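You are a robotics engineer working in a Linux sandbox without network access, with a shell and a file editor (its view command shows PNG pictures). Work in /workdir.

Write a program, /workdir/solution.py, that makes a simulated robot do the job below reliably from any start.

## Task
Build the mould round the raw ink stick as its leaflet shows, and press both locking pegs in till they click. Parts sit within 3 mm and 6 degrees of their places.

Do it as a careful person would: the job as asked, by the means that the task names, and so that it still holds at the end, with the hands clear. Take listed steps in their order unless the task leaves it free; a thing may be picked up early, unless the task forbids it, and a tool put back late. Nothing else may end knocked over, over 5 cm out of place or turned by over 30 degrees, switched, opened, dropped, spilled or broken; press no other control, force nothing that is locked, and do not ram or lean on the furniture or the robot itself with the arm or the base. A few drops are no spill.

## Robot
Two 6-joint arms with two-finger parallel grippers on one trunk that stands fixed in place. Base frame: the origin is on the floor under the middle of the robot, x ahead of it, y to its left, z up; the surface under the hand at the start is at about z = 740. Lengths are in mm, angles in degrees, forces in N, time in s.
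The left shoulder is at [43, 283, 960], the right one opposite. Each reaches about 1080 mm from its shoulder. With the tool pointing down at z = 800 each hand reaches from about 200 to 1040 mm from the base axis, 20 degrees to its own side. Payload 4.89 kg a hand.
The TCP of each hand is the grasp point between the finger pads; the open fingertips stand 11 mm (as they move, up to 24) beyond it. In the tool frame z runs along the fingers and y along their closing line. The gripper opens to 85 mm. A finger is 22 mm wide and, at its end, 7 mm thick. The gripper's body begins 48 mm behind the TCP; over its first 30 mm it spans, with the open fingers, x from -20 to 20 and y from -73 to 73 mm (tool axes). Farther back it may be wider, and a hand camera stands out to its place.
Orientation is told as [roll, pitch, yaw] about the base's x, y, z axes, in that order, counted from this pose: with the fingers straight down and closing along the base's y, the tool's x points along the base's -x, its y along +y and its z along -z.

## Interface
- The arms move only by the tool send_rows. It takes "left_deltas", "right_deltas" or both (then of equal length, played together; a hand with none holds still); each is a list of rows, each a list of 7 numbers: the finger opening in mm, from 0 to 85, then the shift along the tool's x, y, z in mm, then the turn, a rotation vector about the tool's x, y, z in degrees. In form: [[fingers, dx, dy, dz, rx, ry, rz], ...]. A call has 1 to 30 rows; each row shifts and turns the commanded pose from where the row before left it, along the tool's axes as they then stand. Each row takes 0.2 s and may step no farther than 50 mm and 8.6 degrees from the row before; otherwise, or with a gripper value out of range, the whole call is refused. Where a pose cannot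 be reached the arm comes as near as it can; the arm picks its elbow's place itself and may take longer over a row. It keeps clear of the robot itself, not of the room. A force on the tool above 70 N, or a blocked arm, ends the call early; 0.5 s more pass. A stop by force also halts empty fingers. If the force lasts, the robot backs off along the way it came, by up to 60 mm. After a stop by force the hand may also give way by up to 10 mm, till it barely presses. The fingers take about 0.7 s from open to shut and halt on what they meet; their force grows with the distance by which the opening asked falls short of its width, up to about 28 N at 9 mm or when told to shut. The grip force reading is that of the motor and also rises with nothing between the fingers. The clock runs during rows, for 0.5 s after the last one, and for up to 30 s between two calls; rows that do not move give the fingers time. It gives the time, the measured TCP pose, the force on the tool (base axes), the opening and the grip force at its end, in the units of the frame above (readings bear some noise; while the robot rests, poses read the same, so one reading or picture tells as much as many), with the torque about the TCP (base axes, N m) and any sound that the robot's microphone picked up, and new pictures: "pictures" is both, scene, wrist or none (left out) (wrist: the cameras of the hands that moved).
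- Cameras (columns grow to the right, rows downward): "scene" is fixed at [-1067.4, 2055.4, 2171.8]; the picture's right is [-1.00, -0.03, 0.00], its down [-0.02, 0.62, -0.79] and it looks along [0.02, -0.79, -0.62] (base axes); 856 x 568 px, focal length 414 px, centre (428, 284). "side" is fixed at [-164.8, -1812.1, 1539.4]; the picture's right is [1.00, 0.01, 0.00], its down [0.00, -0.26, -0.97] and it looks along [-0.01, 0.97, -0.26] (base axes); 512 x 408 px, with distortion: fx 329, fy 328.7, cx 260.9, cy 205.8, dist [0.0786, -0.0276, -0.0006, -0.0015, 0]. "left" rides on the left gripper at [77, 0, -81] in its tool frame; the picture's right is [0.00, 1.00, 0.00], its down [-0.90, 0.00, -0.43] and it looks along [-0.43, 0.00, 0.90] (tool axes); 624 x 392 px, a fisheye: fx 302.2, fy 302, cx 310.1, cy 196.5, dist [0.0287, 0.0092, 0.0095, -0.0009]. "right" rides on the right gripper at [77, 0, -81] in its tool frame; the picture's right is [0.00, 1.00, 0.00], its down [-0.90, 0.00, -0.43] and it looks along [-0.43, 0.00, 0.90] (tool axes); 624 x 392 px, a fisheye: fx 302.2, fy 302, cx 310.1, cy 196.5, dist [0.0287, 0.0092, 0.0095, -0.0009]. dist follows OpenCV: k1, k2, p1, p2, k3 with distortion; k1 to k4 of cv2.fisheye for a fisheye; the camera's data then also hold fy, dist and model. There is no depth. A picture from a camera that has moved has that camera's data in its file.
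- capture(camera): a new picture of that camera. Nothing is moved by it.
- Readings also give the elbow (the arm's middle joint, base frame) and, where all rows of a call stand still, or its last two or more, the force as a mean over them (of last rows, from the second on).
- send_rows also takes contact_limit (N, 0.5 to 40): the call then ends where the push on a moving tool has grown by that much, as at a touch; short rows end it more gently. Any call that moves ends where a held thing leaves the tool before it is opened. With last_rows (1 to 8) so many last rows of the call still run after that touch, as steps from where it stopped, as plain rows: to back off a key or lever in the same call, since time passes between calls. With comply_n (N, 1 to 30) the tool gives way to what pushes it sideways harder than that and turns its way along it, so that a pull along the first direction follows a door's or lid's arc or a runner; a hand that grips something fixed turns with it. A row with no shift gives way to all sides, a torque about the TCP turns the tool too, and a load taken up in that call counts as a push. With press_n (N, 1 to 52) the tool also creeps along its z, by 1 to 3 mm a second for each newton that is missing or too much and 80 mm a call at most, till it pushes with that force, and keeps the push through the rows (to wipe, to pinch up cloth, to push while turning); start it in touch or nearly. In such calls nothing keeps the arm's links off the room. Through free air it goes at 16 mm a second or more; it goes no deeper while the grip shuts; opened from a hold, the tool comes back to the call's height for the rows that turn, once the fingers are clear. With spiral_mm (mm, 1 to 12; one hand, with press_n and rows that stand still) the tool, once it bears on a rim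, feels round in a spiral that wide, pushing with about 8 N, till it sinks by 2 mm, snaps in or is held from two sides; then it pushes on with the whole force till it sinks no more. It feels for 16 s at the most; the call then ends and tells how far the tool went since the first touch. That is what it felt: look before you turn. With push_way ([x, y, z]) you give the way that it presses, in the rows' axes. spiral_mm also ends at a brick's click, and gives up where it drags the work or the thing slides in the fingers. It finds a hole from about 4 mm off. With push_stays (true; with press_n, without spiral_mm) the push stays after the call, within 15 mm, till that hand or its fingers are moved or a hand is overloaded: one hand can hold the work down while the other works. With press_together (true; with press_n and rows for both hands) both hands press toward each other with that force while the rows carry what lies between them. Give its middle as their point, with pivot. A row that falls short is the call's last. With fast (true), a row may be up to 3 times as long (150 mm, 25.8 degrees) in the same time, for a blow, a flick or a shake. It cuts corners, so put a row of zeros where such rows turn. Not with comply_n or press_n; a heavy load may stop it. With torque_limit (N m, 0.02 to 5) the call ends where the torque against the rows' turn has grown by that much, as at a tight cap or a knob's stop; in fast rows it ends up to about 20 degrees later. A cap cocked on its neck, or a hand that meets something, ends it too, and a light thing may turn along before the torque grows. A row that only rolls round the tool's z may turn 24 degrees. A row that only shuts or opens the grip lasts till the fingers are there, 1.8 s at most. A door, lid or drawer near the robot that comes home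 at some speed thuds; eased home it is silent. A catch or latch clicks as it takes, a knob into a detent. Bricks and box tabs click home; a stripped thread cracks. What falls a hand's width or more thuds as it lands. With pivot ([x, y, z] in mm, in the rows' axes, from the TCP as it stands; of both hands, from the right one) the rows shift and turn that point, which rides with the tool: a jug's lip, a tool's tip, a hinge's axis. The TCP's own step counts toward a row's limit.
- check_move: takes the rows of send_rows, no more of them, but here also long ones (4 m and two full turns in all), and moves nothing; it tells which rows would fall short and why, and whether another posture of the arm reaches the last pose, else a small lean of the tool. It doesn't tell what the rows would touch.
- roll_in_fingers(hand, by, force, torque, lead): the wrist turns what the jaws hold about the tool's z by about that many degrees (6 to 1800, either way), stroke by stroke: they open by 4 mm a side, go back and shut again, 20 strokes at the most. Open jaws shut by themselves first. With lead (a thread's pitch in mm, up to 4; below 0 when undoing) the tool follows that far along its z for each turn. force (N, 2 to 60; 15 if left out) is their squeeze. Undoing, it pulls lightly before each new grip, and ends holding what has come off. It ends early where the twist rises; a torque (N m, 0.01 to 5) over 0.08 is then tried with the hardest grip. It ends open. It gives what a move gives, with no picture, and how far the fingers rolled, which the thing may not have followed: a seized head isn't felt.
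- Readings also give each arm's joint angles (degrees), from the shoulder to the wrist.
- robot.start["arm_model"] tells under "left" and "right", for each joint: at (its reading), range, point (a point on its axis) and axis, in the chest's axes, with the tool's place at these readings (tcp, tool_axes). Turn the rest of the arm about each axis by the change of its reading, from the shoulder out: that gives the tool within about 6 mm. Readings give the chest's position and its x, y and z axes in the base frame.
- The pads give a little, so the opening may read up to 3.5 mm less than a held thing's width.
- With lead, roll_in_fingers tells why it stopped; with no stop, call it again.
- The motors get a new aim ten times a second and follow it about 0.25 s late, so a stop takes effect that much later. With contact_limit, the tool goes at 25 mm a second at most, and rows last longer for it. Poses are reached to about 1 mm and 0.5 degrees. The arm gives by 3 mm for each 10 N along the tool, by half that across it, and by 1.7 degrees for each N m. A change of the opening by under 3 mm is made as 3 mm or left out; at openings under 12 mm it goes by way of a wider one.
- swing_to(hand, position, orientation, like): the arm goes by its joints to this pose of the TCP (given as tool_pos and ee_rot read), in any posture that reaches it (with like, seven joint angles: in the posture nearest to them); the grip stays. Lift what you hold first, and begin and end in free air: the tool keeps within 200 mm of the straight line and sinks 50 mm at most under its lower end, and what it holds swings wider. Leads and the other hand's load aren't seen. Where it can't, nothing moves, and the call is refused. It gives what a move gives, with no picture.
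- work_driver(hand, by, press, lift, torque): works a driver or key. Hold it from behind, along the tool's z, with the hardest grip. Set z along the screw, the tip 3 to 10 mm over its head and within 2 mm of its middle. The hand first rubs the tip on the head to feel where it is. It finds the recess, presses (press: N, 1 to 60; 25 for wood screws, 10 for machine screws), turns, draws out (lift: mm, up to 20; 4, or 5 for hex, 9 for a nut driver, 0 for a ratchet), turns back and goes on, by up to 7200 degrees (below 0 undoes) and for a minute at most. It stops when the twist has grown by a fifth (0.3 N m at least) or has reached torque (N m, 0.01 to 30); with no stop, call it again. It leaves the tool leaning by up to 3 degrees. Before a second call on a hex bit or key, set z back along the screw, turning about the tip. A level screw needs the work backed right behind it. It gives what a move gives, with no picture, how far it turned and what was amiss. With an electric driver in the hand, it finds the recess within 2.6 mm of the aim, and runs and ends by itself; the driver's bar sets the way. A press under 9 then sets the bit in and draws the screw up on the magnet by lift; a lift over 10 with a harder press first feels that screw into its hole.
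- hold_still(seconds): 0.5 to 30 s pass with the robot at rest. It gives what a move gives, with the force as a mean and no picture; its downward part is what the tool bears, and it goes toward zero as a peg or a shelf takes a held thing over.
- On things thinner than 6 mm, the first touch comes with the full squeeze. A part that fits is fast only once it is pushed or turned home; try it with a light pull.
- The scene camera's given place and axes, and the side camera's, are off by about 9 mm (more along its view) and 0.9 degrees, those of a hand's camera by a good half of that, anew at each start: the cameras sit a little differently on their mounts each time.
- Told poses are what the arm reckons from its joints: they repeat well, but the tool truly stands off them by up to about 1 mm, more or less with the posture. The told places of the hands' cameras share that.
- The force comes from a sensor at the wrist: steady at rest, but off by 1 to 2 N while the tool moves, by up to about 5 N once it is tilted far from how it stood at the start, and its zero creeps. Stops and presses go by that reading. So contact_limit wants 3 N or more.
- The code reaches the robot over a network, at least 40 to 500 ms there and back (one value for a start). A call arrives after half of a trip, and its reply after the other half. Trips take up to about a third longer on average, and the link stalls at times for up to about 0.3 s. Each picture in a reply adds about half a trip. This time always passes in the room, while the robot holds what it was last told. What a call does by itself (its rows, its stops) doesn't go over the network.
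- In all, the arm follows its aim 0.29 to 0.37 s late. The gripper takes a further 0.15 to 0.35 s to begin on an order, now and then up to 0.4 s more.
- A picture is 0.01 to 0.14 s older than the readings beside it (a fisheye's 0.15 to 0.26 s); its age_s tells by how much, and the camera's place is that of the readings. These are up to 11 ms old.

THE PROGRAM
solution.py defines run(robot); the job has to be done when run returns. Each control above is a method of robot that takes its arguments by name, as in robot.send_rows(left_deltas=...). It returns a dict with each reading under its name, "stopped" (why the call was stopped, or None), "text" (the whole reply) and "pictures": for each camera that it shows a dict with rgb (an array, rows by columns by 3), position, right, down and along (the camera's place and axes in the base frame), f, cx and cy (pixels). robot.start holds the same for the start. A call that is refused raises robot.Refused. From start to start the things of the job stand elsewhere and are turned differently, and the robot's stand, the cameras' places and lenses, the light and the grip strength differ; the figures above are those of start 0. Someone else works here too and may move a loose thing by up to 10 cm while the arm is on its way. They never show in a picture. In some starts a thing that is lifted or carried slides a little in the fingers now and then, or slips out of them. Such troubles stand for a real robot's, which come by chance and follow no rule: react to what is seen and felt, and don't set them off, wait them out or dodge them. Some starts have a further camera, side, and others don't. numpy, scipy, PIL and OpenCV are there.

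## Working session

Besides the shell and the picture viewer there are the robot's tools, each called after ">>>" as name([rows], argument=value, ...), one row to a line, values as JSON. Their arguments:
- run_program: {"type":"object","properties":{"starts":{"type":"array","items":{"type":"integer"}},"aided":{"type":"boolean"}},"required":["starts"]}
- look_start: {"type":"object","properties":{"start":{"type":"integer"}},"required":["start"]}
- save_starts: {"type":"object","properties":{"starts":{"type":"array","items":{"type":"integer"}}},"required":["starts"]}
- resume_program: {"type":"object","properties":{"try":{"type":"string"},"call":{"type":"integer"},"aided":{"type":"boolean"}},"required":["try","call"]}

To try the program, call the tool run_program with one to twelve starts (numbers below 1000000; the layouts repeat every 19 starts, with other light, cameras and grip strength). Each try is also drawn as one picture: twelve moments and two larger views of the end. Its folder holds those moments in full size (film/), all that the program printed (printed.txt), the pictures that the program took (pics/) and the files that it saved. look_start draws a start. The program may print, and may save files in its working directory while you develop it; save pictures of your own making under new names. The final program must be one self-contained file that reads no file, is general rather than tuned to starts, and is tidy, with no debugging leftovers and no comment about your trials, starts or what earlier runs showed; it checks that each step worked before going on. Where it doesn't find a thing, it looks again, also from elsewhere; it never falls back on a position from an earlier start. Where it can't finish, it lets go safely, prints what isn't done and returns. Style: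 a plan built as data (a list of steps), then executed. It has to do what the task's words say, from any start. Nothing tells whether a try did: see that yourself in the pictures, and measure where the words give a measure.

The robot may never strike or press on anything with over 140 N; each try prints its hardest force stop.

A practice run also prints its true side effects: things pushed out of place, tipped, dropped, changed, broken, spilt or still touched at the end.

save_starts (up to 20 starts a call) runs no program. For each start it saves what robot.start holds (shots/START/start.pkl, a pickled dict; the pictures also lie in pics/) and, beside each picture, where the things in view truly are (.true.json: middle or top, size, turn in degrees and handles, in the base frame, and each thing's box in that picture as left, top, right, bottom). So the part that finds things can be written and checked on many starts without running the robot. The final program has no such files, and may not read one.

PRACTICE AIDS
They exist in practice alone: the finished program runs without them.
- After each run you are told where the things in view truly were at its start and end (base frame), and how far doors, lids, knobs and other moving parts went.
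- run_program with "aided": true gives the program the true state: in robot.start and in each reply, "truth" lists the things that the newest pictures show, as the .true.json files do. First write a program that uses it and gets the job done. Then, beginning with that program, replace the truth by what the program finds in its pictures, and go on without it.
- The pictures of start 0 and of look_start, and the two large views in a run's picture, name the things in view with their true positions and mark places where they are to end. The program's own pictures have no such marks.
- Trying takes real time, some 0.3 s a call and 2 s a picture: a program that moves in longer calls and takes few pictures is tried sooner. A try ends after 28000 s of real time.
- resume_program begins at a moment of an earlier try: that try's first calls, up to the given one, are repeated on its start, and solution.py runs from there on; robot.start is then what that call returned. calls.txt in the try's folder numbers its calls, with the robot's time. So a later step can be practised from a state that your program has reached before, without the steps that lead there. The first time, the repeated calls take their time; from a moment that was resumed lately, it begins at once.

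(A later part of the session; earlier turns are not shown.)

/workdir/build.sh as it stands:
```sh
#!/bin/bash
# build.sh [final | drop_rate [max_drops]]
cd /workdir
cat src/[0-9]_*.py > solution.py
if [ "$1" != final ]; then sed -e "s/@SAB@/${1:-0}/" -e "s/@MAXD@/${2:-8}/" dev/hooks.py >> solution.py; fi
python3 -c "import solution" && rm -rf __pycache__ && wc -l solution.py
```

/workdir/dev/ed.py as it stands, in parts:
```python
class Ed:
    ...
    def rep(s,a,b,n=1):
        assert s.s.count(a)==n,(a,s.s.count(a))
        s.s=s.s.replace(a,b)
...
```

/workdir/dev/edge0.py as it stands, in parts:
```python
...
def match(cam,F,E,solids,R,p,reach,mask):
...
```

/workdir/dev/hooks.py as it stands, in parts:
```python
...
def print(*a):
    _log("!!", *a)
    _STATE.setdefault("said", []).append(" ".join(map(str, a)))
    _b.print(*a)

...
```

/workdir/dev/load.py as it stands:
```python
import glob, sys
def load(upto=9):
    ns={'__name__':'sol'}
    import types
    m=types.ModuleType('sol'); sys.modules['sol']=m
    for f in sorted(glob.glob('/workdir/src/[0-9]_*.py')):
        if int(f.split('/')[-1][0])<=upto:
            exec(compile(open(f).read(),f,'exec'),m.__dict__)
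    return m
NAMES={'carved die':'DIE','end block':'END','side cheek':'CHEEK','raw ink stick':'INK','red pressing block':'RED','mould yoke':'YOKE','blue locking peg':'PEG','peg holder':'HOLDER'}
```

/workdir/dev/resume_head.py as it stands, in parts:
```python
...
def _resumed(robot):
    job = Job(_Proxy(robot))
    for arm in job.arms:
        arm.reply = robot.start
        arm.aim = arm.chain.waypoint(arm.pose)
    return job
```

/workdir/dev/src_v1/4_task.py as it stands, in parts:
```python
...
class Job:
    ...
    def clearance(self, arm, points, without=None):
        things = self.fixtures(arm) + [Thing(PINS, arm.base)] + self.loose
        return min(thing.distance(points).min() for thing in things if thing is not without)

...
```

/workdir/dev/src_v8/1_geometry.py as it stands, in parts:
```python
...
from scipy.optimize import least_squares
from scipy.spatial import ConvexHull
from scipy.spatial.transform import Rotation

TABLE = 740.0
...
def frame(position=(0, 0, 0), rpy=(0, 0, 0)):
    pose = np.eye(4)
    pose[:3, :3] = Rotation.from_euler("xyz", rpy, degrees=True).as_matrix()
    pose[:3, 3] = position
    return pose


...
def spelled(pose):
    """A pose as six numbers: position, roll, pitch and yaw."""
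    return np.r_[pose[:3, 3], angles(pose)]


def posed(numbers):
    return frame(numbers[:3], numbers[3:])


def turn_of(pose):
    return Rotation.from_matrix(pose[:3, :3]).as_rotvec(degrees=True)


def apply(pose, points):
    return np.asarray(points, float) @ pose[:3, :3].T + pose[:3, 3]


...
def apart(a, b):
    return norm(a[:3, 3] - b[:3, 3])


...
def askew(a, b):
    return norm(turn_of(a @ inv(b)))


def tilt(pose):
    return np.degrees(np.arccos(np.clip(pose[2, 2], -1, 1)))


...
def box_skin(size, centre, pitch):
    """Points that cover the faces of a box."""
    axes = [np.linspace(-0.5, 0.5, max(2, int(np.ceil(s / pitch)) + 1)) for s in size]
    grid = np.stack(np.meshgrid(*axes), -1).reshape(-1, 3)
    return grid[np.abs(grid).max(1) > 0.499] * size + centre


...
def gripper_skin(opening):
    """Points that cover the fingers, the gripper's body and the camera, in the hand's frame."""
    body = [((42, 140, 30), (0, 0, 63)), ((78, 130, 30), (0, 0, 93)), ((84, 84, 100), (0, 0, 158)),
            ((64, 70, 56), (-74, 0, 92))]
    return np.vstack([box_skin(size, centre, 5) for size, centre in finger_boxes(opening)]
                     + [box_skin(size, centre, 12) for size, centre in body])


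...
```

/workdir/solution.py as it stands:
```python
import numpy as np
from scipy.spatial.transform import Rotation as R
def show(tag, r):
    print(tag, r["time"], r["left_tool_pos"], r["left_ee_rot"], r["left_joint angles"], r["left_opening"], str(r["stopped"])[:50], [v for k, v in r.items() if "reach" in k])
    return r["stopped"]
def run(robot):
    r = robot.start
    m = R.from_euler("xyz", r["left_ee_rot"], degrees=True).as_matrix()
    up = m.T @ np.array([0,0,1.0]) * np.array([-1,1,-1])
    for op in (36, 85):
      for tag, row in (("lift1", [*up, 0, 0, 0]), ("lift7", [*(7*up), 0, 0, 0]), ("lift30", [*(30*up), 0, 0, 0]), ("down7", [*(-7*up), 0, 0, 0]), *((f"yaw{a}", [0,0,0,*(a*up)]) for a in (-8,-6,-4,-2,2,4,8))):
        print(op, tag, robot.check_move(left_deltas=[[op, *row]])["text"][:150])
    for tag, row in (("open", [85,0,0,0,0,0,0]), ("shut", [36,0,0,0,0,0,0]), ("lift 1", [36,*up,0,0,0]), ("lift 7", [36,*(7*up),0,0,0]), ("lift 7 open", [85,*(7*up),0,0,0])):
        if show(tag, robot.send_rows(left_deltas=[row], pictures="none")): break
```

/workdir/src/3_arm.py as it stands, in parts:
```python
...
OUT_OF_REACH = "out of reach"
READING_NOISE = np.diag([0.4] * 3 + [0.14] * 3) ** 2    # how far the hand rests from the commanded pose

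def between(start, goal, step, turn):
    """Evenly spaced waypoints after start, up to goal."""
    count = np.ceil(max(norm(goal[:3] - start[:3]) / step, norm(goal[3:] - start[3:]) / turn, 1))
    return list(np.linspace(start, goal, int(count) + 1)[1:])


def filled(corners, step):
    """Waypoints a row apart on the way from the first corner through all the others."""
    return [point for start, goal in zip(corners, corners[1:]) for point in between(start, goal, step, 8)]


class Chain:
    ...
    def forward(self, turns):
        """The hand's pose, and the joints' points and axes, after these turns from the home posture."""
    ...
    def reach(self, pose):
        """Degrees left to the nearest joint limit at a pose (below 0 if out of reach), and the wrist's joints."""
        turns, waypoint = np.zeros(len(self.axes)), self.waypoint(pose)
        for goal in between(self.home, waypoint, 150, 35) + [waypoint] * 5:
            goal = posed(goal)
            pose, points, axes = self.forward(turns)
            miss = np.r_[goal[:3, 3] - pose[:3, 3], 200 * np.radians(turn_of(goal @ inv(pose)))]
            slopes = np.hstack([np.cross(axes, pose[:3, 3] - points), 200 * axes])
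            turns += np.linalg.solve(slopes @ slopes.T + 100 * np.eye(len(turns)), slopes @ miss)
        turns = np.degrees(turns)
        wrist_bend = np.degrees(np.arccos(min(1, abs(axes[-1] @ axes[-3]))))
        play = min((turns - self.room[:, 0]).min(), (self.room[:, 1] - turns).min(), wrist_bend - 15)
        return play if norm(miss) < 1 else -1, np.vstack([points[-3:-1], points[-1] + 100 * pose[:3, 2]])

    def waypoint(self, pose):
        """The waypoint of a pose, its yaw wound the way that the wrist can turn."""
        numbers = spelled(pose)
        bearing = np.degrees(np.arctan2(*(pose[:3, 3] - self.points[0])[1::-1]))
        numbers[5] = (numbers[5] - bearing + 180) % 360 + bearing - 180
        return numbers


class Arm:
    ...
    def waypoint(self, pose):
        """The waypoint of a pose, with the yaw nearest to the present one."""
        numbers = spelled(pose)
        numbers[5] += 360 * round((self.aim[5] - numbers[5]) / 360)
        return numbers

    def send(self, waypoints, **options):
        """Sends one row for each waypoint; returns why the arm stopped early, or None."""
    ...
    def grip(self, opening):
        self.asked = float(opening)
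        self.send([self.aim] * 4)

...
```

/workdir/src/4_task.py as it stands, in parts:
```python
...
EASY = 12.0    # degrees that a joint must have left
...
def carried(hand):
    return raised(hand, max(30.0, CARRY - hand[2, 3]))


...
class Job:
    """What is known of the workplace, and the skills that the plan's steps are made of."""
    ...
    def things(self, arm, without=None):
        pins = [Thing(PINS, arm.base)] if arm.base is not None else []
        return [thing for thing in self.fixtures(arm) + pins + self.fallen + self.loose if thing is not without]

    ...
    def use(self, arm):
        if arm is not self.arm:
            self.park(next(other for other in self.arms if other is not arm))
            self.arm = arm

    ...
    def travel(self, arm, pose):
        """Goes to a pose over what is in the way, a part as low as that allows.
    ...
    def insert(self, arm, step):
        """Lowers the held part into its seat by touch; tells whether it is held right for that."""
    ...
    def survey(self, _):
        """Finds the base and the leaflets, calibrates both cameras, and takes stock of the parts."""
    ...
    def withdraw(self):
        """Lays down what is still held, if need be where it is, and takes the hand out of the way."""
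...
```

```bash
cd /workdir && ./build.sh final && cat > dev/t_self.py <<'EOF'
import sys,pickle; sys.path.insert(0,'/workdir/dev')
from load import *
import numpy as np
np.set_printoptions(suppress=True,precision=1,linewidth=200)
S=load(4)
class R: pass
r=R(); r.start=pickle.load(open('/workdir/shots/0/start.pkl','rb'))
ARM={s:S.Arm(r,s) for s in('left','right')}
def ik(a,pose):
    c=a.chain; turns=np.zeros(6); wp=c.waypoint(pose)
    for goal in S.between(c.home,wp,150,35)+[wp]*8:
        goal=S.posed(goal); p,points,axes=c.forward(turns)
        miss=np.r_[goal[:3,3]-p[:3,3],200*np.radians(S.turn_of(goal@np.linalg.inv(p)))]
        sl=np.hstack([np.cross(axes,p[:3,3]-points),200*axes])
        turns+=np.linalg.solve(sl@sl.T+100*np.eye(6),sl@miss)
    return turns,p,points,axes
def seg(P,a,b):
    t=((P-a)@(b-a)/((b-a)@(b-a))).clip(0,1); return np.linalg.norm(P-a-t[:,None]*(b-a),axis=1)
def at(side): return np.array(r.start['arm_model'][side]['at'])[[0,1,3,4,5,6]]
if __name__=='__main__':
    a=ARM['left']
    for yaw in range(-189,-105,4):
        t,p,pts,ax=ik(a,S.frame((560,-146,910),(-.9,65.2,yaw)))
        out=[]
        for op in (36,85):
            sk=S.gripper_skin(op); P=S.apply(p,sk); cam=sk[:,0]<-43
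            out+=[seg(P[cam],pts[2],pts[3]).min(),seg(P[~cam],pts[2],pts[3]).min()]
        print(yaw,np.degrees(t)+at('left'),np.array(out),pts[3],pts[4])
EOF
python3 dev/t_self.py
```

```text
1673 solution.py
-189 [  49.4   47.5   97.6  203.4  126.9 -160.1] [153.7  88.9 153.7  88.9] [404.8   7.  926.2] [308.4 -75.7 926.3]
-185 [  50.5   48.    95.7  199.8  131.2 -156.6] [146.2  81.6 146.2  81.6] [403.4  -6.9 928.3] [305.4 -87.8 928.4]
-181 [  51.4   48.5   93.9  195.8  135.2 -152.7] [138.9  75.1 138.9  75.1] [402.5 -20.3 931. ] [303.2 -99.5 931.1]
-177 [  52.2   49.    92.   191.2  139.  -148.3] [131.7  69.7 131.7  69.7] [402.2 -33.  934.5] [ 301.8 -110.8  934.5]
-173 [  53.    49.4   90.1  185.8  142.5 -143.4] [124.5  65.8 124.5  65.8] [402.3 -45.1 938.9] [ 301.  -121.6  939. ]
-169 [  53.6   49.6   88.2  179.6  145.7 -137.7] [117.1  62.3 117.1  62.3] [403.1 -56.3 944.7] [ 300.9 -131.8  944.7]
-165 [  54.1   49.8   86.3  172.5  148.6 -131.3] [109.4  59.5 109.4  59.5] [404.5 -66.9 952. ] [ 301.7 -141.5  952.1]
-161 [  54.4   49.8   84.4  164.2  151.  -124. ] [101.   57.1 101.   57.1] [406.7 -76.9 961.2] [ 303.4 -150.8  961.3]
-157 [  54.7   49.7   82.2  154.8  152.9 -115.8] [92.  54.4 92.  54.4] [409.9 -86.8 972.5] [ 306.2 -160.2  972.5]
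-153 [  54.9   49.7   79.7  144.3  154.3 -106.9] [82.3 50.7 82.3 50.7] [414.6 -97.1 985.7] [ 310.6 -170.1  985.7]
-149 [ 55.   49.9  76.7 133.  155.  -97.5] [72.4 45.1 72.4 45.1] [ 420.9 -108.2 1000.3] [ 316.9 -181.  1000.3]
-145 [ 55.1  50.3  73.1 121.1 155.2 -87.9] [63.4 41.8 63.4 41.8] [ 429.3 -120.5 1015.4] [ 325.2 -193.3 1015.4]
-141 [ 55.   51.3  68.7 109.3 154.7 -78.7] [52.8 44.7 52.8 44.7] [ 439.5 -133.9 1029.9] [ 335.5 -206.8 1029.9]
-137 [ 54.9  52.8  63.6  97.9 153.7 -70.1] [40.6 52.7 40.6 52.7] [ 451.3 -147.9 1043. ] [ 347.5 -221.1 1042.9]
-133 [ 54.7  54.7  58.   87.3 152.3 -62.3] [27.8 59.7 27.8 59.7] [ 464.4 -162.  1054.2] [ 360.8 -235.6 1054.1]
-129 [ 54.4  57.1  51.8  77.5 150.5 -55.5] [16.4 66.2 16.4 66.2] [ 478.4 -175.7 1063.4] [ 375.1 -249.7 1063.4]
-125 [ 54.   60.   45.   68.5 148.5 -49.5] [16.5 73.4 16.5 73.4] [ 492.9 -188.5 1070.9] [ 390.1 -263.1 1070.9]
-121 [ 53.7  63.3  37.5  59.9 146.2 -44.2] [22.1 78.9 22.1 78.9] [ 507.8 -200.1 1076.9] [ 405.5 -275.4 1076.8]
-117 [ 53.2  67.4  28.8  51.5 143.8 -39.7] [26.6 82.7 26.6 82.7] [ 522.9 -210.4 1081.7] [ 421.2 -286.5 1081.6]
-113 [ 52.7  72.9  17.   42.1 141.3 -35.7] [28.8 85.4 28.8 85.4] [ 538.2 -219.3 1085.5] [ 437.1 -296.3 1085.4]
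-109 [ 52.2  78.6   4.9  33.8 138.9 -32.8] [25.4 87.3 25.4 87.3] [ 548.8 -221.2 1088.2] [ 448.5 -299.1 1088.2]
```

```bash
cd /workdir && ./build.sh final && cat dev/resume_head.py >> solution.py && cat >> solution.py <<'EOF'

def run(robot):
    np.set_printoptions(suppress=True, precision=1, linewidth=200)
    job = _resumed(robot)
    arm = job.arm = job.arms[0]
    def show(tag, stop):
        print(tag, arm.reply["time"], spelled(arm.pose), arm.reply["left_joint angles"], arm.opening, arm.reply["left_wrist_force"], str(stop)[:60], [v for k, v in arm.reply.items() if "reach" in k])
        return stop
    for yaw in range(-173, -120, 4):
        arm.asked = 36
        goal = np.r_[560, -146, 910, -0.9, 65.2, yaw]
        if show("move", arm.send(filled([arm.aim, goal], 20) + [goal] * 2)): break
        arm.asked = 85
        if show("open", arm.send([goal] * 4)): break
        arm.asked = 36
        arm.send([goal] * 4)
EOF
```

```text
1673 solution.py
```

>>> resume_program(try="034_start70032", call=187, aided=true)

```text
start 70032: the program ran to its end; ended at 562 s after 11 calls; force stops 1, the hardest at 273 N; side effects: mould side is still touched; mould side does not stay where it was left; picture: runs/043_start70032/film.png
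truly, at the start (base frame, mm): carved die middle [932.0, 219.0, 746.0], turned -167.0 degrees; end block middle [662.0, 83.0, 754.0], turned 43.0 degrees; side cheek middle [870.0, -121.0, 754.0], turned 94.0 degrees; end block middle [593.0, 102.0, 754.0], turned 146.0 degrees; side cheek middle [820.0, -343.0, 754.0], turned 176.0 degrees; raw ink stick middle [674.0, 167.0, 746.0], turned 92.0 degrees; red pressing block middle [799.0, 141.0, 749.0], turned -121.0 degrees; mould yoke middle [645.0, -32.0, 746.0], turned -134.0 degrees; blue locking peg middle [856.0, -27.0, 749.0], turned -11.0 degrees; blue locking peg middle [812.0, -203.0, 749.0], turned -152.0 degrees; brass brush cap middle [720.0, 435.0, 761.0], turned -90.0 degrees; cork stopper middle [797.0, 437.0, 751.0], turned -90.0 degrees; pocket brush middle [639.0, 485.0, 752.0], turned 0.0 degrees; peg holder middle [667.0, -248.0, 756.0], turned -90.0 degrees; brush rest middle [640.0, 500.0, 746.0], turned -90.0 degrees; white mixing dish middle [720.0, 512.0, 749.0], turned -90.0 degrees
truly, at the end (base frame, mm): carved die middle [797.0, -50.0, 766.0], turned -90.0 degrees; end block middle [797.0, -102.0, 774.0], turned 90.0 degrees; side cheek middle [634.0, -150.0, 805.0], turned -6.0 degrees; end block middle [797.0, 4.0, 774.0], turned 90.0 degrees; side cheek middle [818.0, -50.0, 774.0], turned 90.0 degrees; raw ink stick middle [674.0, 167.0, 746.0], turned 92.0 degrees; red pressing block middle [799.0, 141.0, 749.0], turned -121.0 degrees; mould yoke middle [645.0, -32.0, 746.0], turned -134.0 degrees; blue locking peg middle [856.0, -27.0, 749.0], turned -11.0 degrees; blue locking peg middle [812.0, -203.0, 749.0], turned -152.0 degrees; peg holder middle [667.0, -248.0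, 756.0], turned -90.0 degrees; mould leaflet middle [998.0, -64.0, 873.0], turned -89.0 degrees; blue-bound cane middle [625.0, -755.0, 755.0], turned -179.0 degrees; white-bound cane middle [671.0, -755.0, 755.0], turned -179.0 degrees
move 539.9 [ 560.2 -145.8  910.6   -0.7   65.3 -172.7] [52.9, 49.4, 0.0, 90.0, 186.0, 142.6, -143.4] 36.0 [1.4, 3.6, 0.6] None []
open 542.1 [ 560.3 -145.8  910.6   -0.7   65.3 -172.7] [52.9, 49.4, 0.0, 90.0, 186.0, 142.6, -143.4] 84.7 [1.3, 3.6, 0.8] None []
move 545.7 [ 560.6 -146.1  910.3   -0.7   65.3 -169. ] [53.5, 49.7, 0.0, 88.2, 180.2, 145.7, -138.1] 36.0 [2.2, 3.7, 1.0] None []
open 548.1 [ 560.7 -146.   910.2   -0.7   65.3 -169. ] [53.5, 49.7, 0.0, 88.2, 180.2, 145.6, -138.1] 85.3 [2.4, 3.7, 0.8] None []
move 551.7 [ 560.1 -145.9  910.2   -0.7   65.3 -164.7] [54.1, 49.8, 0.0, 86.3, 172.6, 148.7, -131.2] 36.4 [1.2, 3.0, 1.0] None []
open 553.9 [ 560.2 -145.9  910.2   -0.7   65.3 -164.7] [54.1, 49.8, 0.0, 86.3, 172.6, 148.7, -131.2] 85.3 [1.3, 3.0, 1.0] None []
move 558.0 [ 560.5 -146.3  910.1   -0.7   65.3 -161. ] [54.4, 49.9, 0.0, 84.4, 165.0, 150.9, -124.5] 36.0 [2.1, 2.6, 1.0] None []
open 561.6 [ 643.  -170.7  856.3    5.    70.2 -139.1] [51.8, 65.2, 0.0, 57.6, 129.9, 160.1, -95.7] 75.1 [140.9, -81.3, -79.2] stopped in row 2 (left hand): the force on the tool passed i []
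```

```bash
cd /workdir && sed -n 1,22p dev/sheet.py && cat > dev/t_self2.py <<'EOF'
from t_self import *
import glob,re
a=ARM['left']
for yaw in (-173,-169,-165,-161,-157,-149):
    t,p,pts,ax=ik(a,S.frame((560,-146,910),(-.7,65.3,yaw))); out=[]
    for op in (36,85):
        sk=S.gripper_skin(op); P=S.apply(p,sk); d=seg(P,pts[2],pts[3])
        out+=[d[sk[:,2]<47].min(),d.min()]
    print(yaw,np.array(out),'tcp',seg(p[None,:3,3],pts[2],pts[3]))
rows=[]
for f in sorted(glob.glob('/workdir/runs/0[0-3]*/log.txt')):
    if int(f.split('/')[3][:3])>=35: continue
    for l in open(f):
        m=re.match(r'  view(\d+) t=\S+ (left|right) (\[.*?\]) open',l)
        if m:
            w=np.array(eval(m[3]))
            if S.tilt(S.posed(w))<15: continue
            t,p,pts,ax=ik(ARM[m[2]],S.posed(w)); sk=S.gripper_skin(85); d=seg(S.apply(p,sk),pts[2],pts[3])
            rows.append((d.min(),d[sk[:,2]<47].min(),d[sk[:,0]>-43].min(),f.split('/')[3],m[1],m[2],w,np.degrees(t)+at(m[2])))
rows.sort(key=lambda r:r[0]); print(len(rows)); print(np.percentile([r[0] for r in rows],[1,2,5,10,25,50]))
for r_ in rows[:25]: print(np.array(r_[:3]),*r_[3:])
EOF
cd dev && python3 t_self2.py
```

```text
"""sheet.py RUN:bx,by ... : ink picture and two last pictures of each run, with the ink measured against the base"""
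import sys, glob, json, cv2, numpy as np
sys.path.insert(0,'/workdir'); sys.dont_write_bytecode=True
import solution as S
from scipy.spatial.transform import Rotation
def cam(f):
    m=json.load(open(f[:-3]+'json')); P=np.eye(4)
    P[:3,:3]=Rotation.from_matrix(np.column_stack([m['right'],m['down'],m['along']])).as_matrix(); P[:3,3]=m['position']
    return m,P
def proj(m,P,pt):
    p=np.linalg.inv(P)@np.r_[pt,1]; r=np.hypot(p[0],p[1])+1e-9; a=np.arctan2(r,p[2])
    return p[:2]/r*a*m['f']+(m['cx'],m['cy'])
M=np.eye(4); M[:3,:3]=Rotation.from_matrix(np.column_stack([[0,1,0],[0.9,0,0.43],[0.43,0,-0.9]])).as_matrix(); M[:3,3]=(-77,0,81)
tiles=[]
for arg in sys.argv[1:]:
    run,b=arg.split(':'); bx,by=map(float,b.split(','))
    fs=[f for f in sorted(glob.glob(f'/workdir/runs/{run}/pics/*.png')) if 'left' in f or 'right' in f]
    ink=None
    for f in fs:
        m,P=cam(f); hand=P@np.linalg.inv(M)
        if np.hypot(hand[0,3]-bx,hand[1,3]-by)<12 and hand[2,3]>850 and S.tilt(hand)<8:
            im=cv2.imread(f).astype(float)
-173 [114.1  65.8 107.9  65.8] tcp [189.6]
-169 [109.   62.3 102.7  62.3] tcp [184.2]
-165 [105.2  59.6  98.8  59.6] tcp [179.6]
-161 [102.1  57.1  95.7  57.1] tcp [175.8]
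-157 [99.2 54.4 92.9 54.4] tcp [173.]
-149 [94.6 45.3 89.4 45.3] tcp [170.]
2997
[ 75.7  88.   93.6 101.4 106.1 112.7]
[ 40.1 152.9  88.3] 013_start108 95 left [540.4  87.8 793.4  -0.6  65.1 -90.5] [ 38.4  54.2  72.3  73.2 135.2 -28.2]
[ 41.5 154.4  88.5] 026_start416 44 left [599.7   6.4 848.7  -0.   65.  -90.2] [ 40.3  64.9  41.1  52.  133.9 -26.7]
[ 46.6 149.2  82. ] 026_start401 121 left [ 530.    -1.2  796.5    0.3   44.9 -119.8] [ 44.7  44.   90.2 120.3 133.1 -69.7]
[ 46.6 149.2  82. ] 026_start401 122 left [ 529.9   -1.1  786.2    0.3   44.9 -119.8] [ 44.7  45.   90.4 121.4 133.1 -69.7]
[ 46.8 148.8  81.7] 026_start401 120 left [ 530.2   -0.2  884.8   -0.1   45.  -120.3] [ 44.7  36.4  88.  110.4 133.2 -70. ]
[ 49.3 159.3  88.8] 026_start402 34 left [509.4   1.2 806.1  -0.4  64.8 -90.2] [ 44.9  59.6  58.1  61.3 129.6 -23.2]
[ 49.4 161.4  89. ] 025_start410 157 left [509.9 -52.4 838.3  -0.3  64.8 -90.5] [ 47.6  64.9  42.2  49.6 127.7 -21.5]
[ 50.6 143.8  78.8] 011_start6 42 left [659.9 335.3 801.7  -0.1  45.  -90.1] [ 11.2  40.7  97.2 126.8 133.9 -74.4]
[ 59.9 172.8 101.2] 016_start36 123 right [660.2 -37.1 800.7  -0.2  45.1  89.7] [ 33.3  58.4  56.1  85.6 126.3 -46.8]
[ 60.5 136.4  75.8] 013_start108 114 left [ 577.8  163.8  795.8   -0.1   44.9 -114.1] [ 29.9  38.3 105.5 137.9 134.6 -81.8]
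[ 60.6 136.4  75.8] 019_start203 76 left [ 577.6  162.9  786.5   -0.1   44.9 -114.2] [ 30.   39.3 105.5 139.  134.6 -81.8]
[ 60.6 136.3  75.8] 013_start108 113 left [ 578.2  164.1  885.1   -0.1   44.9 -114.1] [ 29.8  29.  103.6 126.7 134.6 -81.8]
[ 61.6 135.7  75.6] 019_start203 75 left [ 577.7  162.9  795.9   -0.1   44.9 -114.7] [ 30.   38.2 105.8 138.6 134.6 -82.5]
[ 61.9 135.6  75.6] 019_start203 74 left [ 578.4  162.8  885.3   -0.1   44.9 -114.8] [ 30.   29.  103.8 127.5 134.6 -82.7]
[ 66.2 178.5 103.2] 026_start402 147 left [545.2 -89.5 885.8   0.   44.9 -96.3] [ 46.2  55.   48.8  71.2 122.8 -40.4]
[ 66.2 178.5 103.3] 026_start402 148 left [545.4 -89.1 796.4  -0.1  44.9 -96.4] [ 46.1  59.8  53.   80.3 122.8 -40.4]
[ 66.3 178.7 103.2] 014_start3 58 left [539.   -4.  796.5  -0.2  45.2 -91. ] [ 41.2  51.4  69.8  88.1 122.6 -39.8]
[ 66.9 179.3 103.3] 014_start3 56 left [540.5  -3.9 800.4   0.   45.  -90. ] [ 41.   51.3  69.3  87.3 122.2 -39.2]
[ 66.9 179.3 103.3] 014_start3 57 left [539.9  -4.3 885.3   0.   45.  -90. ] [ 41.   45.9  65.8  78.4 122.2 -39.1]
[ 66.9 179.3 103.4] 026_start402 149 left [545.4 -89.2 786.4  -0.1  44.9 -95.3] [ 46.   60.8  52.4  80.2 122.3 -39.5]
[ 67.2 132.9  75. ] 022_start304 97 right [661.4 -64.3 796.3   0.1  44.9 121.1] [ 33.6  48.7  84.3 130.3 134.8 -86.3]
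[ 67.4 132.8  75. ] 022_start304 98 right [661.6 -64.1 785.8   0.1  44.9 121.2] [ 33.6  49.7  84.3 131.5 134.8 -86.4]
[ 69.1 131.9  74.9] 022_start304 96 right [661.9 -63.6 884.6  -0.   44.9 122. ] [ 33.7  41.2  83.1 122.6 134.9 -87.6]
[ 69.6 181.5 103.2] 022_start307 89 left [541.4 -81.9 796.7  -0.2  45.2 -91.4] [ 45.3  60.3  51.5  76.8 120.6 -36.2]
[ 69.6 181.7 103.6] 025_start410 86 right [ 731.4 -251.1  852.7    0.2   44.8   60.2] [ 13.3  56.   51.2  73.  120.8 -37.1]
```

```bash
cd /workdir/dev && cat > t_self3.py <<'EOF'
from t_self import *
a=ARM['left']
sk=S.gripper_skin(85)
def m(a,w):
    t,p,pts,ax=ik(a,S.posed(np.array(w,float))); P=S.apply(p,sk)
    u=(pts[3]-pts[4])/np.linalg.norm(pts[3]-pts[4])
    d=seg(P,pts[2],pts[3]); e=seg(P,pts[4],pts[3]+60*u); body=sk[:,0]>-43; fing=sk[:,2]<47
    return 'body',d[body].min().round(),'lens',seg(S.apply(p,[(-77,0,81)]),pts[2],pts[3]).round(),'cap: fingers',e[fing].min().round(),'body',e[body&(sk[:,2]<80)].min().round(), (np.degrees(t)+at(a.side))
for yaw in range(-181,-108,4): print(yaw,*m(a,(560,-146,910,-.7,65.3,yaw)))
print()
for w in ([540.4,87.8,793.4,-0.6,65.1,-90.5],[599.7,6.4,848.7,0,65,-90.2],[530.,-1.2,796.5,0.3,44.9,-119.8],[659.9,335.3,801.7,-0.1,45.,-90.1],[577.8,163.8,795.8,-0.1,44.9,-114.1],[700,0,800,0,0,0],[700,0,800,0,0,-90],[700,0,800,0,0,90],[700,0,800,0,0,-170]): print(w,*m(a,w))
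EOF
python3 t_self3.py; cat t_layouts.py
```

```text
-181 body 75.0 lens [191.] cap: fingers 110.0 body 93.0 [  51.4   48.6   93.9  196.2  135.  -152.9]
-177 body 70.0 lens [183.] cap: fingers 100.0 body 84.0 [  52.2   49.    92.1  191.6  138.9 -148.6]
-173 body 66.0 lens [176.] cap: fingers 91.0 body 77.0 [  52.9   49.4   90.2  186.3  142.4 -143.6]
-169 body 62.0 lens [168.] cap: fingers 83.0 body 72.0 [  53.5   49.7   88.3  180.2  145.6 -138. ]
-165 body 60.0 lens [160.] cap: fingers 76.0 body 66.0 [  54.    49.8   86.4  173.1  148.5 -131.6]
-161 body 57.0 lens [152.] cap: fingers 69.0 body 61.0 [  54.4   49.9   84.5  164.9  150.9 -124.4]
-157 body 54.0 lens [143.] cap: fingers 63.0 body 55.0 [  54.7   49.8   82.4  155.5  152.9 -116.2]
-153 body 51.0 lens [133.] cap: fingers 60.0 body 52.0 [  54.9   49.8   79.9  145.   154.3 -107.3]
-149 body 45.0 lens [122.] cap: fingers 63.0 body 48.0 [ 55.   49.9  76.9 133.6 155.1 -97.9]
-145 body 42.0 lens [110.] cap: fingers 71.0 body 49.0 [ 55.1  50.3  73.3 121.8 155.3 -88.3]
-141 body 44.0 lens [99.] cap: fingers 82.0 body 54.0 [ 55.   51.3  68.9 109.9 154.8 -79. ]
-137 body 52.0 lens [89.] cap: fingers 94.0 body 64.0 [ 54.9  52.7  63.9  98.5 153.9 -70.3]
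-133 body 59.0 lens [81.] cap: fingers 106.0 body 75.0 [ 54.7  54.6  58.2  87.8 152.5 -62.5]
-129 body 66.0 lens [75.] cap: fingers 115.0 body 83.0 [ 54.4  57.   52.1  77.9 150.7 -55.6]
-125 body 73.0 lens [73.] cap: fingers 123.0 body 91.0 [ 54.1  59.9  45.3  68.8 148.7 -49.6]
-121 body 79.0 lens [73.] cap: fingers 129.0 body 97.0 [ 53.7  63.2  37.9  60.2 146.4 -44.3]
-117 body 83.0 lens [75.] cap: fingers 134.0 body 102.0 [ 53.2  67.2  29.2  51.8 144.  -39.7]
-113 body 85.0 lens [76.] cap: fingers 138.0 body 106.0 [ 52.7  72.7  17.6  42.4 141.5 -35.7]
-109 body 87.0 lens [70.] cap: fingers 141.0 body 109.0 [ 52.2  79.    4.2  33.4 139.1 -32.8]

[540.4, 87.8, 793.4, -0.6, 65.1, -90.5] body 88.0 lens [94.] cap: fingers 145.0 body 114.0 [ 38.4  54.2  72.3  73.2 135.2 -28.2]
[599.7, 6.4, 848.7, 0, 65, -90.2] body 88.0 lens [92.] cap: fingers 146.0 body 115.0 [ 40.3  64.9  41.1  52.  133.9 -26.7]
[530.0, -1.2, 796.5, 0.3, 44.9, -119.8] body 82.0 lens [106.] cap: fingers 149.0 body 113.0 [ 44.7  44.   90.2 120.3 133.1 -69.7]
[659.9, 335.3, 801.7, -0.1, 45.0, -90.1] body 79.0 lens [109.] cap: fingers 144.0 body 108.0 [ 11.2  40.7  97.2 126.8 133.9 -74.4]
[577.8, 163.8, 795.8, -0.1, 44.9, -114.1] body 76.0 lens [115.] cap: fingers 135.0 body 101.0 [ 29.9  38.3 105.5 137.9 134.6 -81.8]
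[700, 0, 800, 0, 0, 0] body 119.0 lens [227.] cap: fingers 203.0 body 168.0 [ 23.2  48.3  72.6 120.9  90.   23.1]
[700, 0, 800, 0, 0, -90] body 119.0 lens [184.] cap: fingers 198.0 body 166.0 [ 23.2  48.3  72.6 120.9  90.  -66.8]
[700, 0, 800, 0, 0, 90] body 119.0 lens [286.] cap: fingers 198.0 body 166.0 [ 23.2  48.2  72.7 120.9  90.  113.2]
[700, 0, 800, 0, 0, -170] body 124.0 lens [245.] cap: fingers 201.0 body 167.0 [  23.2   48.2   72.6  120.8   90.  -146.8]
import sys; sys.path.insert(0,'/workdir/dev')
from mkjob import *
L=pickle.load(open('/workdir/dev/layouts.pkl','rb'))
def layout_job(k,turn=0):
    r=R(); r.start=pickle.load(open(f'/workdir/shots/{k}/start.pkl','rb')); job=S.Job(r)
    h=[t for t in L[k] if t['name']=='peg holder']
    cap=[t for t in L[k] if t['name']=='brass brush cap']; cane=[t for t in L[k] if t['name']=='blue-bound cane']
    c=(np.array(h[0]['centre'][:2])+(130,198)) if h else np.array(cap[0]['centre'][:2])+(77,-485)
    base=S.frame((*c,760),(0,0,90))
    for a in job.arms: a.base=base
    lf=[t for t in L[k] if t['name']=='mould leaflet']
    job.leaflets=[S.Thing(S.LEAFLET,S.frame((lf[0]['centre'][0]-98 if lf else c[0]+95,lf[0]['centre'][1] if lf else c[1],740),(0,0,90)))]
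    for t in L[k]:
        if t['name'] in NAMES:
            kind=getattr(S,NAMES[t['name']])
            job.loose.append(S.Thing(kind,S.frame((*t['centre'][:2],740+kind.size[2]/2),(0,0,t['yaw']+(turn if kind is S.PEG else 0)))))
    pts=np.vstack([S.apply(t.pose,t.kind.shape.corners) for t in job.loose+job.mould(base)])
    job.outside=cv2.distanceTransform(1-S.footprint(pts),cv2.DIST_L2,3)*S.GRID
    job.bare[:]=1
    return job
if __name__=='__main__':
  for k in sorted(L):
    job=layout_job(k); out=[]
    for step in S.PLAN:
        if step.action!='fit': continue
        things=job.find(step.kind)
        if step.kind is S.PEG:
            th=things[0]; res=[]
            for turn in (0,90,180,270):
                t2=S.Thing(S.PEG,th.pose@S.frame(rpy=(0,0,turn))); job.forget(th); job.loose.append(t2)
                ch=job.choose_grasp(t2,step); res.append('X' if not ch else str(ch[1].moves)+('s' if ch[1].width<10 else 'e' if ch[1].width>40 else '')); job.forget(t2)
            out.append('peg'+'/'.join(res))
        else:
            for th in things:
                ch=job.choose_grasp(th,step)
                if ch: break
            out.append(f"{step.kind.name.split()[0][:4]}:"+('X' if not ch else f"{ch[0].side[0]}{ch[1].moves}c{ch[1].cost:.0f}"))
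            job.forget(th)
        job.seated[step]=S.Thing(step.kind,S.seat_poses(step,np.eye(4))[0])
    print(k,' '.join(out),flush=True)
```

```bash
cd /workdir && python3 - <<'EOF'
import sys; sys.path.insert(0,'dev')
from ed import Ed
with Ed('src/1_geometry.py') as rep:
    rep('''from scipy.spatial import ConvexHull
''','''from scipy.spatial import ConvexHull
from scipy.spatial.distance import cdist
''')
with Ed('src/3_arm.py') as rep:
    rep('''READING_NOISE = np.diag''','''# The open gripper and its camera. Near the forearm they make the robot swing aside by itself.
HAND_BULK = np.vstack([box_skin((44, 146, 60), (0, 0, 55), 15), (-90, 0, 85)])
READING_NOISE = np.diag''')
    rep('''    count = np.ceil(max(norm(goal[:3] - start[:3]) / step, norm(goal[3:] - start[3:]) / turn, 1))
''','''    roll, pitch, yaw = np.abs(goal[3:] - start[3:])
    count = np.ceil(max(norm(goal[:3] - start[:3]) / step, np.hypot(pitch, roll + yaw) / turn, 1))
''')
    rep('''        """Degrees left to the nearest joint limit at a pose (below 0 if out of reach), and the wrist's joints."""
''','''        """The play left at a pose (below 0 if it is out of reach), and the places of the wrist's joints.

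        Play is the least of the degrees to a joint's end or a straight wrist, and the mm to the arm's own links.
        """
''')
    rep('''        play = min((turns - self.room[:, 0]).min(), (self.room[:, 1] - turns).min(), wrist_bend - 15)
''','''        elbow, wrist, knuckle = points[-4:-1]
        links = np.vstack([np.linspace(elbow, wrist, 20), np.linspace(wrist, 1.5 * wrist - 0.5 * knuckle, 5)])
        play = min((turns - self.room[:, 0]).min(), (self.room[:, 1] - turns).min(), wrist_bend - 22,
                   cdist(apply(pose, HAND_BULK), links).min() - 75)
''')
EOF
grep -n "Degrees that\|degrees that" src/*.py; cd dev && cat > t_self4.py <<'EOF'
from t_self import *
import glob,re
def m(a,w):
    t,p,pts,ax=ik(a,S.posed(np.array(w,float))); e,wr,k=pts[-4:-1]
    P=S.apply(p,S.HAND_BULK)
    return seg(P[:-1],e,wr).min(),seg(P[-1:],e,wr).min(),seg(P,wr,1.5*wr-.5*k).min(),a.chain.reach(S.posed(np.array(w,float)))[0],(np.degrees(t)+at(a.side))[4]
for yaw in range(-181,-108,4): print(yaw,np.array(m(ARM['left'],(560,-146,910,-.7,65.3,yaw))))
rows=[]
for f in sorted(glob.glob('/workdir/runs/0[0-3]*/log.txt')):
    if int(f.split('/')[3][:3])>=35: continue
    for l in open(f):
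        mm=re.match(r'  view(\d+) t=\S+ (left|right) (\[.*?\]) open',l)
        if mm and S.tilt(S.posed(np.array(eval(mm[3]))))>15: rows.append(m(ARM[mm[2]],eval(mm[3])))
rows=np.array(rows); print(len(rows)); print(np.percentile(rows,[0,.5,1,2,5,10,50,99,100],axis=0)); print((rows[:,3]<12).mean())
EOF
python3 t_self4.py
```

```text
src/4_task.py:34:EASY = 12.0    # degrees that a joint must have left
src/4_task.py:124:        """Degrees that the arm's joints have left at these poses; below 0 where it cannot or must not go."""
-181 [ 89.1 198.3  86.1  11.3 135. ]
-177 [ 81.8 190.7  78.    3.3 138.9]
-173 [ 75.5 183.1  71.1  -3.6 142.4]
-169 [ 70.4 175.3  65.8  -8.9 145.6]
-165 [ 67.  167.1  60.8 -14.2 148.5]
-161 [ 63.8 158.2  56.  -19.  150.9]
-157 [ 60.9 148.3  50.9 -23.9 152.9]
-153 [ 57.5 137.2  47.1 -27.8 154.3]
-149 [ 56.1 125.   48.1 -26.8 155.1]
-145 [ 59.3 112.   54.3 -20.1 155.3]
-141 [ 66.9  98.9  64.3 -10.6 154.8]
-137 [ 77.2  86.6  70.   -5.  153.9]
-133 [ 88.1  76.2  58.3 -16.7 152.5]
-129 [ 97.3  68.3  50.4 -24.6 150.7]
-125 [104.9  63.7  47.4 -27.3 148.7]
-121 [111.   62.5  49.3 -25.2 146.4]
-117 [116.   64.3  54.9 -20.  144. ]
-113 [119.7  64.5  62.6 -12.3 141.5]
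-109 [112.2  58.1  70.2  -1.  139.1]
2997
[[ 92.4  79.7  83.    4.8  37.2]
 [ 96.7 110.2  94.7  13.4  45.1]
 [101.3 129.9  95.9  14.1  45.5]
 [116.  164.6 108.   15.9  47.4]
 [124.8 189.  123.7  20.   66. ]
 [133.8 190.7 133.1  23.2  74.3]
 [184.9 221.9 184.9  48.  100.3]
 [260.  327.7 259.9  66.8 130.9]
 [264.7 330.2 264.7  68.  135.2]]
0.002002002002002002
```

```bash
cd /workdir && python3 - <<'EOF'
import sys; sys.path.insert(0,'dev')
from ed import Ed
with Ed('src/4_task.py') as rep:
    rep('EASY = 12.0    # degrees that a joint must have left','EASY = 12.0    # the play that an arm must have left where it works')
    rep('''"""Degrees that the arm's joints have left at these poses; below 0 where it cannot or must not go."""''','''"""The least play that the arm has at these poses; below 0 where it cannot or must not go."""''')
EOF
cat > dev/stress.py <<'EOF'

def run(robot):
    np.set_printoptions(suppress=True, precision=1, linewidth=200)
    job = Job(robot)
    job.survey(None)
    rng = np.random.default_rng(int(robot.start["left_tool_pos"][0] * 10))
    skin, bad, worst = gripper_skin(OPEN), 0, 0
    for i in range(110):
        arm = job.arms[(i // 28) % 2]
        job.use(arm)
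        while True:
            rpy = (rng.choice([0, 0, 0, rng.uniform(-30, 30)]), rng.choice([25, 45, 65, 65]) * rng.choice([-1, 1, 1]), rng.uniform(-180, 180))
            pose = frame((rng.uniform(490, 900), rng.uniform(-380, 380), rng.uniform(900, 960)), rpy)
            ease = job.ease(arm, pose, carried(pose))
            if tilt(pose) < STEEPEST and EASY < ease < (16 if i % 3 else 99) and clearance(job.things(arm), apply(pose, skin)) > 25:
                break
        start = arm.aim
        try:
            arm.asked = OPEN if i % 2 else 30
            job.travel(arm, pose)
            arm.grip(30 if i % 2 else OPEN)
            off = (apart(arm.pose, pose), askew(arm.pose, pose), norm(arm.reply[arm.side + "_wrist_force"]))
            worst = np.maximum(worst, off)
            if off[0] > 3 or off[1] > 1.5 or off[2] > 9:
                print("OFF", i, arm.side, start, spelled(pose), off)
        except (Setback, robot.Refused) as e:
            bad += 1
            print("BAD", i, arm.side, start, spelled(pose), e, spelled(arm.pose), arm.reply[arm.side + "_joint angles"], [v for k, v in arm.reply.items() if "reach" in k])
            if "force" in str(e): return
    print("bad", bad, "worst", worst)
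    job.withdraw()
EOF
./build.sh final && cat dev/stress.py >> solution.py
```

```text
1683 solution.py
```

>>> run_program(starts=[0,1,17], aided=true)

```text
start 0: the program ran to its end; ended at 1275 s after 322 calls; force stops 0; side effects: none; picture: runs/044_start0/film.png
truly, at the start (base frame, mm): carved die middle [740.0, 258.0, 746.0], turned -124.0 degrees; end block middle [722.0, 367.0, 754.0], turned -42.0 degrees; side cheek middle [720.0, -196.0, 754.0], turned -179.0 degrees; end block middle [825.0, -39.0, 754.0], turned -19.0 degrees; side cheek middle [762.0, -116.0, 754.0], turned 157.0 degrees; raw ink stick middle [569.0, 162.0, 746.0], turned 92.0 degrees; red pressing block middle [596.0, 257.0, 749.0], turned -31.0 degrees; mould yoke middle [663.0, 83.0, 746.0], turned 105.0 degrees; blue locking peg middle [593.0, -236.0, 749.0], turned -179.0 degrees; blue locking peg middle [554.0, -26.0, 749.0], turned 117.0 degrees; peg holder middle [617.0, -148.0, 756.0], turned -90.0 degrees; mould leaflet middle [954.0, 64.0, 873.0], turned -89.0 degrees; brass brush cap middle [670.0, 535.0, 761.0], turned -90.0 degrees
truly, at the end (base frame, mm): carved die middle [740.0, 258.0, 746.0], turned -124.0 degrees; end block middle [722.0, 367.0, 754.0], turned -42.0 degrees; side cheek middle [720.0, -196.0, 754.0], turned -179.0 degrees; end block middle [825.0, -39.0, 754.0], turned -19.0 degrees; side cheek middle [762.0, -116.0, 754.0], turned 157.0 degrees; raw ink stick middle [569.0, 162.0, 746.0], turned 92.0 degrees; red pressing block middle [596.0, 257.0, 749.0], turned -31.0 degrees; mould yoke middle [663.0, 83.0, 746.0], turned 105.0 degrees; blue locking peg middle [593.0, -236.0, 749.0], turned -179.0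 degrees; blue locking peg middle [554.0, -26.0, 749.0], turned 117.0 degrees; pocket brush middle [589.0, 585.0, 752.0], turned 0.0 degrees; blue-bound cane middle [575.0, -655.0, 755.0], turned -179.0 degrees; brush rest middle [590.0, 600.0, 746.0], turned -90.0 degrees; white-bound cane middle [621.0, -655.0, 755.0], turned -179.0 degrees; cane rest middle [642.0, -655.0, 746.0], turned -90.0 degrees; white mixing dish middle [670.0, 612.0, 749.0], turned -90.0 degrees
BAD 85 right [ 606.3 -178.6  929.3    0.1   65.   -36.8] [597.9 338.5 910.6   0.   65.  -80.9] the right arm stopped: out of reach [ 608.6 -178.3  930.6    0.2   64.6  -36.6] [-1.9, 45.4, 0.0, 65.2, 50.6, 58.8, 16.6] []
BAD 92 right [795.2 349.3 900.8  -0.  -65.   26.3] [736.4 371.7 909.4   0.   65.  -89.7] the right arm stopped: out of reach [794.9 349.4 912.5  -0.3 -64.6  26.7] [42.3, 84.2, 0.0, 17.1, 165.0, 104.5, 6.9] []
bad 2 worst [2.1 0.4 5.7]

start 1: the program ran to its end; ended at 1329 s after 326 calls; force stops 0; side effects: none; picture: runs/044_start1/film.png
truly, at the start (base frame, mm): carved die middle [617.0, 249.0, 746.0], turned -67.0 degrees; end block middle [601.0, 29.0, 754.0], turned -156.0 degrees; side cheek middle [550.0, -144.0, 754.0], turned 175.0 degrees; end block middle [506.0, 217.0, 754.0], turned -63.0 degrees; side cheek middle [717.0, -295.0, 754.0], turned 2.0 degrees; raw ink stick middle [764.0, -11.0, 746.0], turned 104.0 degrees; red pressing block middle [545.0, -33.0, 749.0], turned 15.0 degrees; mould yoke middle [492.0, -276.0, 746.0], turned 85.0 degrees; blue locking peg middle [519.0, 130.0, 749.0], turned 139.0 degrees; blue locking peg middle [615.0, -362.0, 749.0], turned 82.0 degrees; brass brush cap middle [620.0, 385.0, 761.0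], turned -90.0 degrees; peg holder middle [567.0, -298.0, 756.0], turned -90.0 degrees; cork stopper middle [697.0, 387.0, 751.0], turned -90.0 degrees; pocket brush middle [539.0, 435.0, 752.0], turned 0.0 degrees; white mixing dish middle [620.0, 462.0, 749.0], turned -90.0 degrees; teal water pot middle [697.0, 465.0, 761.0], turned -90.0 degrees
truly, at the end (base frame, mm): carved die middle [617.0, 249.0, 746.0], turned -67.0 degrees; end block middle [601.0, 29.0, 754.0], turned -156.0 degrees; side cheek middle [550.0, -144.0, 754.0], turned 175.0 degrees; end block middle [506.0, 217.0, 754.0], turned -63.0 degrees; side cheek middle [717.0, -295.0, 754.0], turned 2.0 degrees; raw ink stick middle [764.0, -11.0, 746.0], turned 104.0 degrees; red pressing block middle [545.0, -33.0, 749.0], turned 15.0 degrees; mould yoke middle [492.0, -276.0, 746.0], turned 85.0 degrees; blue locking peg middle [519.0, 130.0, 749.0], turned 139.0 degrees; blue locking peg middle [615.0, -362.0, 749.0], turned 82.0 degrees; pocket brush middle [539.0, 435.0, 752.0], turned 0.0 degrees; brush rest middle [540.0, 450.0, 746.0], turned -90.0 degrees; white mixing dish middle [620.0, 462.0, 749.0], turned -90.0 degrees; brass brush cap middle [620.0, 385.0, 761.0], turned -90.0 degrees; peg holder middle [567.0, -298.0, 756.0], turned -90.0 degrees; paint block middle [662.0, 630.0, 753.0], turned -90.0 degrees
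BAD 9 left [ 784.7  -81.5  924.9   -0.    65.  -175.7] [ 679.5 -376.   934.7   -0.    65.    89.8] the left arm stopped: out of reach [ 785.   -82.   925.4   -0.3   64.5 -176.1] [35.0, 56.9, 0.0, 72.2, 187.5, 124.8, -160.8] []
BAD 51 right [568.1 358.8 952.8  -0.   25.  210.9] [ 614.5 -115.8  904.3    0.    45.  -125.9] the right arm stopped: out of reach [ 567.6  358.8  952.8    0.2   25.  -149. ] [50.8, 55.6, 0.0, 44.4, 123.6, 98.4, -161.9] []
bad 2 worst [2.9 0.5 6. ]

start 17: the program ran to its end; ended at 1297 s after 321 calls; force stops 0; side effects: none; picture: runs/044_start17/film.png
truly, at the start (base frame, mm): carved die middle [932.0, 219.0, 746.0], turned -167.0 degrees; end block middle [662.0, 82.0, 754.0], turned 43.0 degrees; side cheek middle [870.0, -121.0, 754.0], turned 94.0 degrees; end block middle [593.0, 102.0, 754.0], turned 146.0 degrees; side cheek middle [820.0, -344.0, 754.0], turned 176.0 degrees; raw ink stick middle [674.0, 166.0, 746.0], turned 92.0 degrees; red pressing block middle [799.0, 141.0, 749.0], turned -121.0 degrees; mould yoke middle [645.0, -32.0, 746.0], turned -134.0 degrees; blue locking peg middle [856.0, -27.0, 749.0], turned -11.0 degrees; blue locking peg middle [812.0, -204.0, 749.0], turned -152.0 degrees; brass brush cap middle [720.0, 435.0, 761.0], turned -90.0 degrees; peg holder middle [667.0, -248.0, 756.0], turned -90.0 degrees; pocket brush middle [639.0, 485.0, 752.0], turned 0.0 degrees; cork stopper middle [797.0, 437.0, 751.0], turned -90.0 degrees; brush rest middle [640.0, 500.0, 746.0], turned -90.0 degrees; white mixing dish middle [720.0, 512.0, 749.0], turned -90.0 degrees
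truly, at the end (base frame, mm): carved die middle [932.0, 219.0, 746.0], turned -167.0 degrees; end block middle [662.0, 82.0, 754.0], turned 43.0 degrees; side cheek middle [870.0, -121.0, 754.0], turned 94.0 degrees; end block middle [593.0, 102.0, 754.0], turned 146.0 degrees; side cheek middle [820.0, -344.0, 754.0], turned 176.0 degrees; raw ink stick middle [674.0, 166.0, 746.0], turned 92.0 degrees; red pressing block middle [799.0, 141.0, 749.0], turned -121.0 degrees; mould yoke middle [645.0, -32.0, 746.0], turned -134.0 degrees; blue locking peg middle [856.0, -27.0, 749.0], turned -11.0 degrees; blue locking peg middle [812.0, -204.0, 749.0], turned -152.0 degrees; pocket brush middle [639.0, 485.0, 752.0], turned 0.0 degrees; brush rest middle [640.0, 500.0, 746.0], turned -90.0 degrees; blue-bound cane middle [625.0, -755.0, 755.0], turned -179.0 degrees; brass brush cap middle [720.0, 435.0, 761.0], turned -90.0 degrees; white mixing dish middle [720.0, 512.0, 749.0], turned -90.0 degrees; white-bound cane middle [671.0, -755.0, 755.0], turned -179.0 degrees
BAD 30 right [638.   63.2 950.9 -27.6 -65.  105.7] [594.  344.5 950.4  -0.   45.  -53.3] the right arm stopped: out of reach [638.3  63.2 951.  -27.8 -64.5 106. ] [13.8, 40.2, 0.0, 103.7, 192.7, 35.3, -48.0] []
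bad 1 worst [2.4 0.5 3.9]
```

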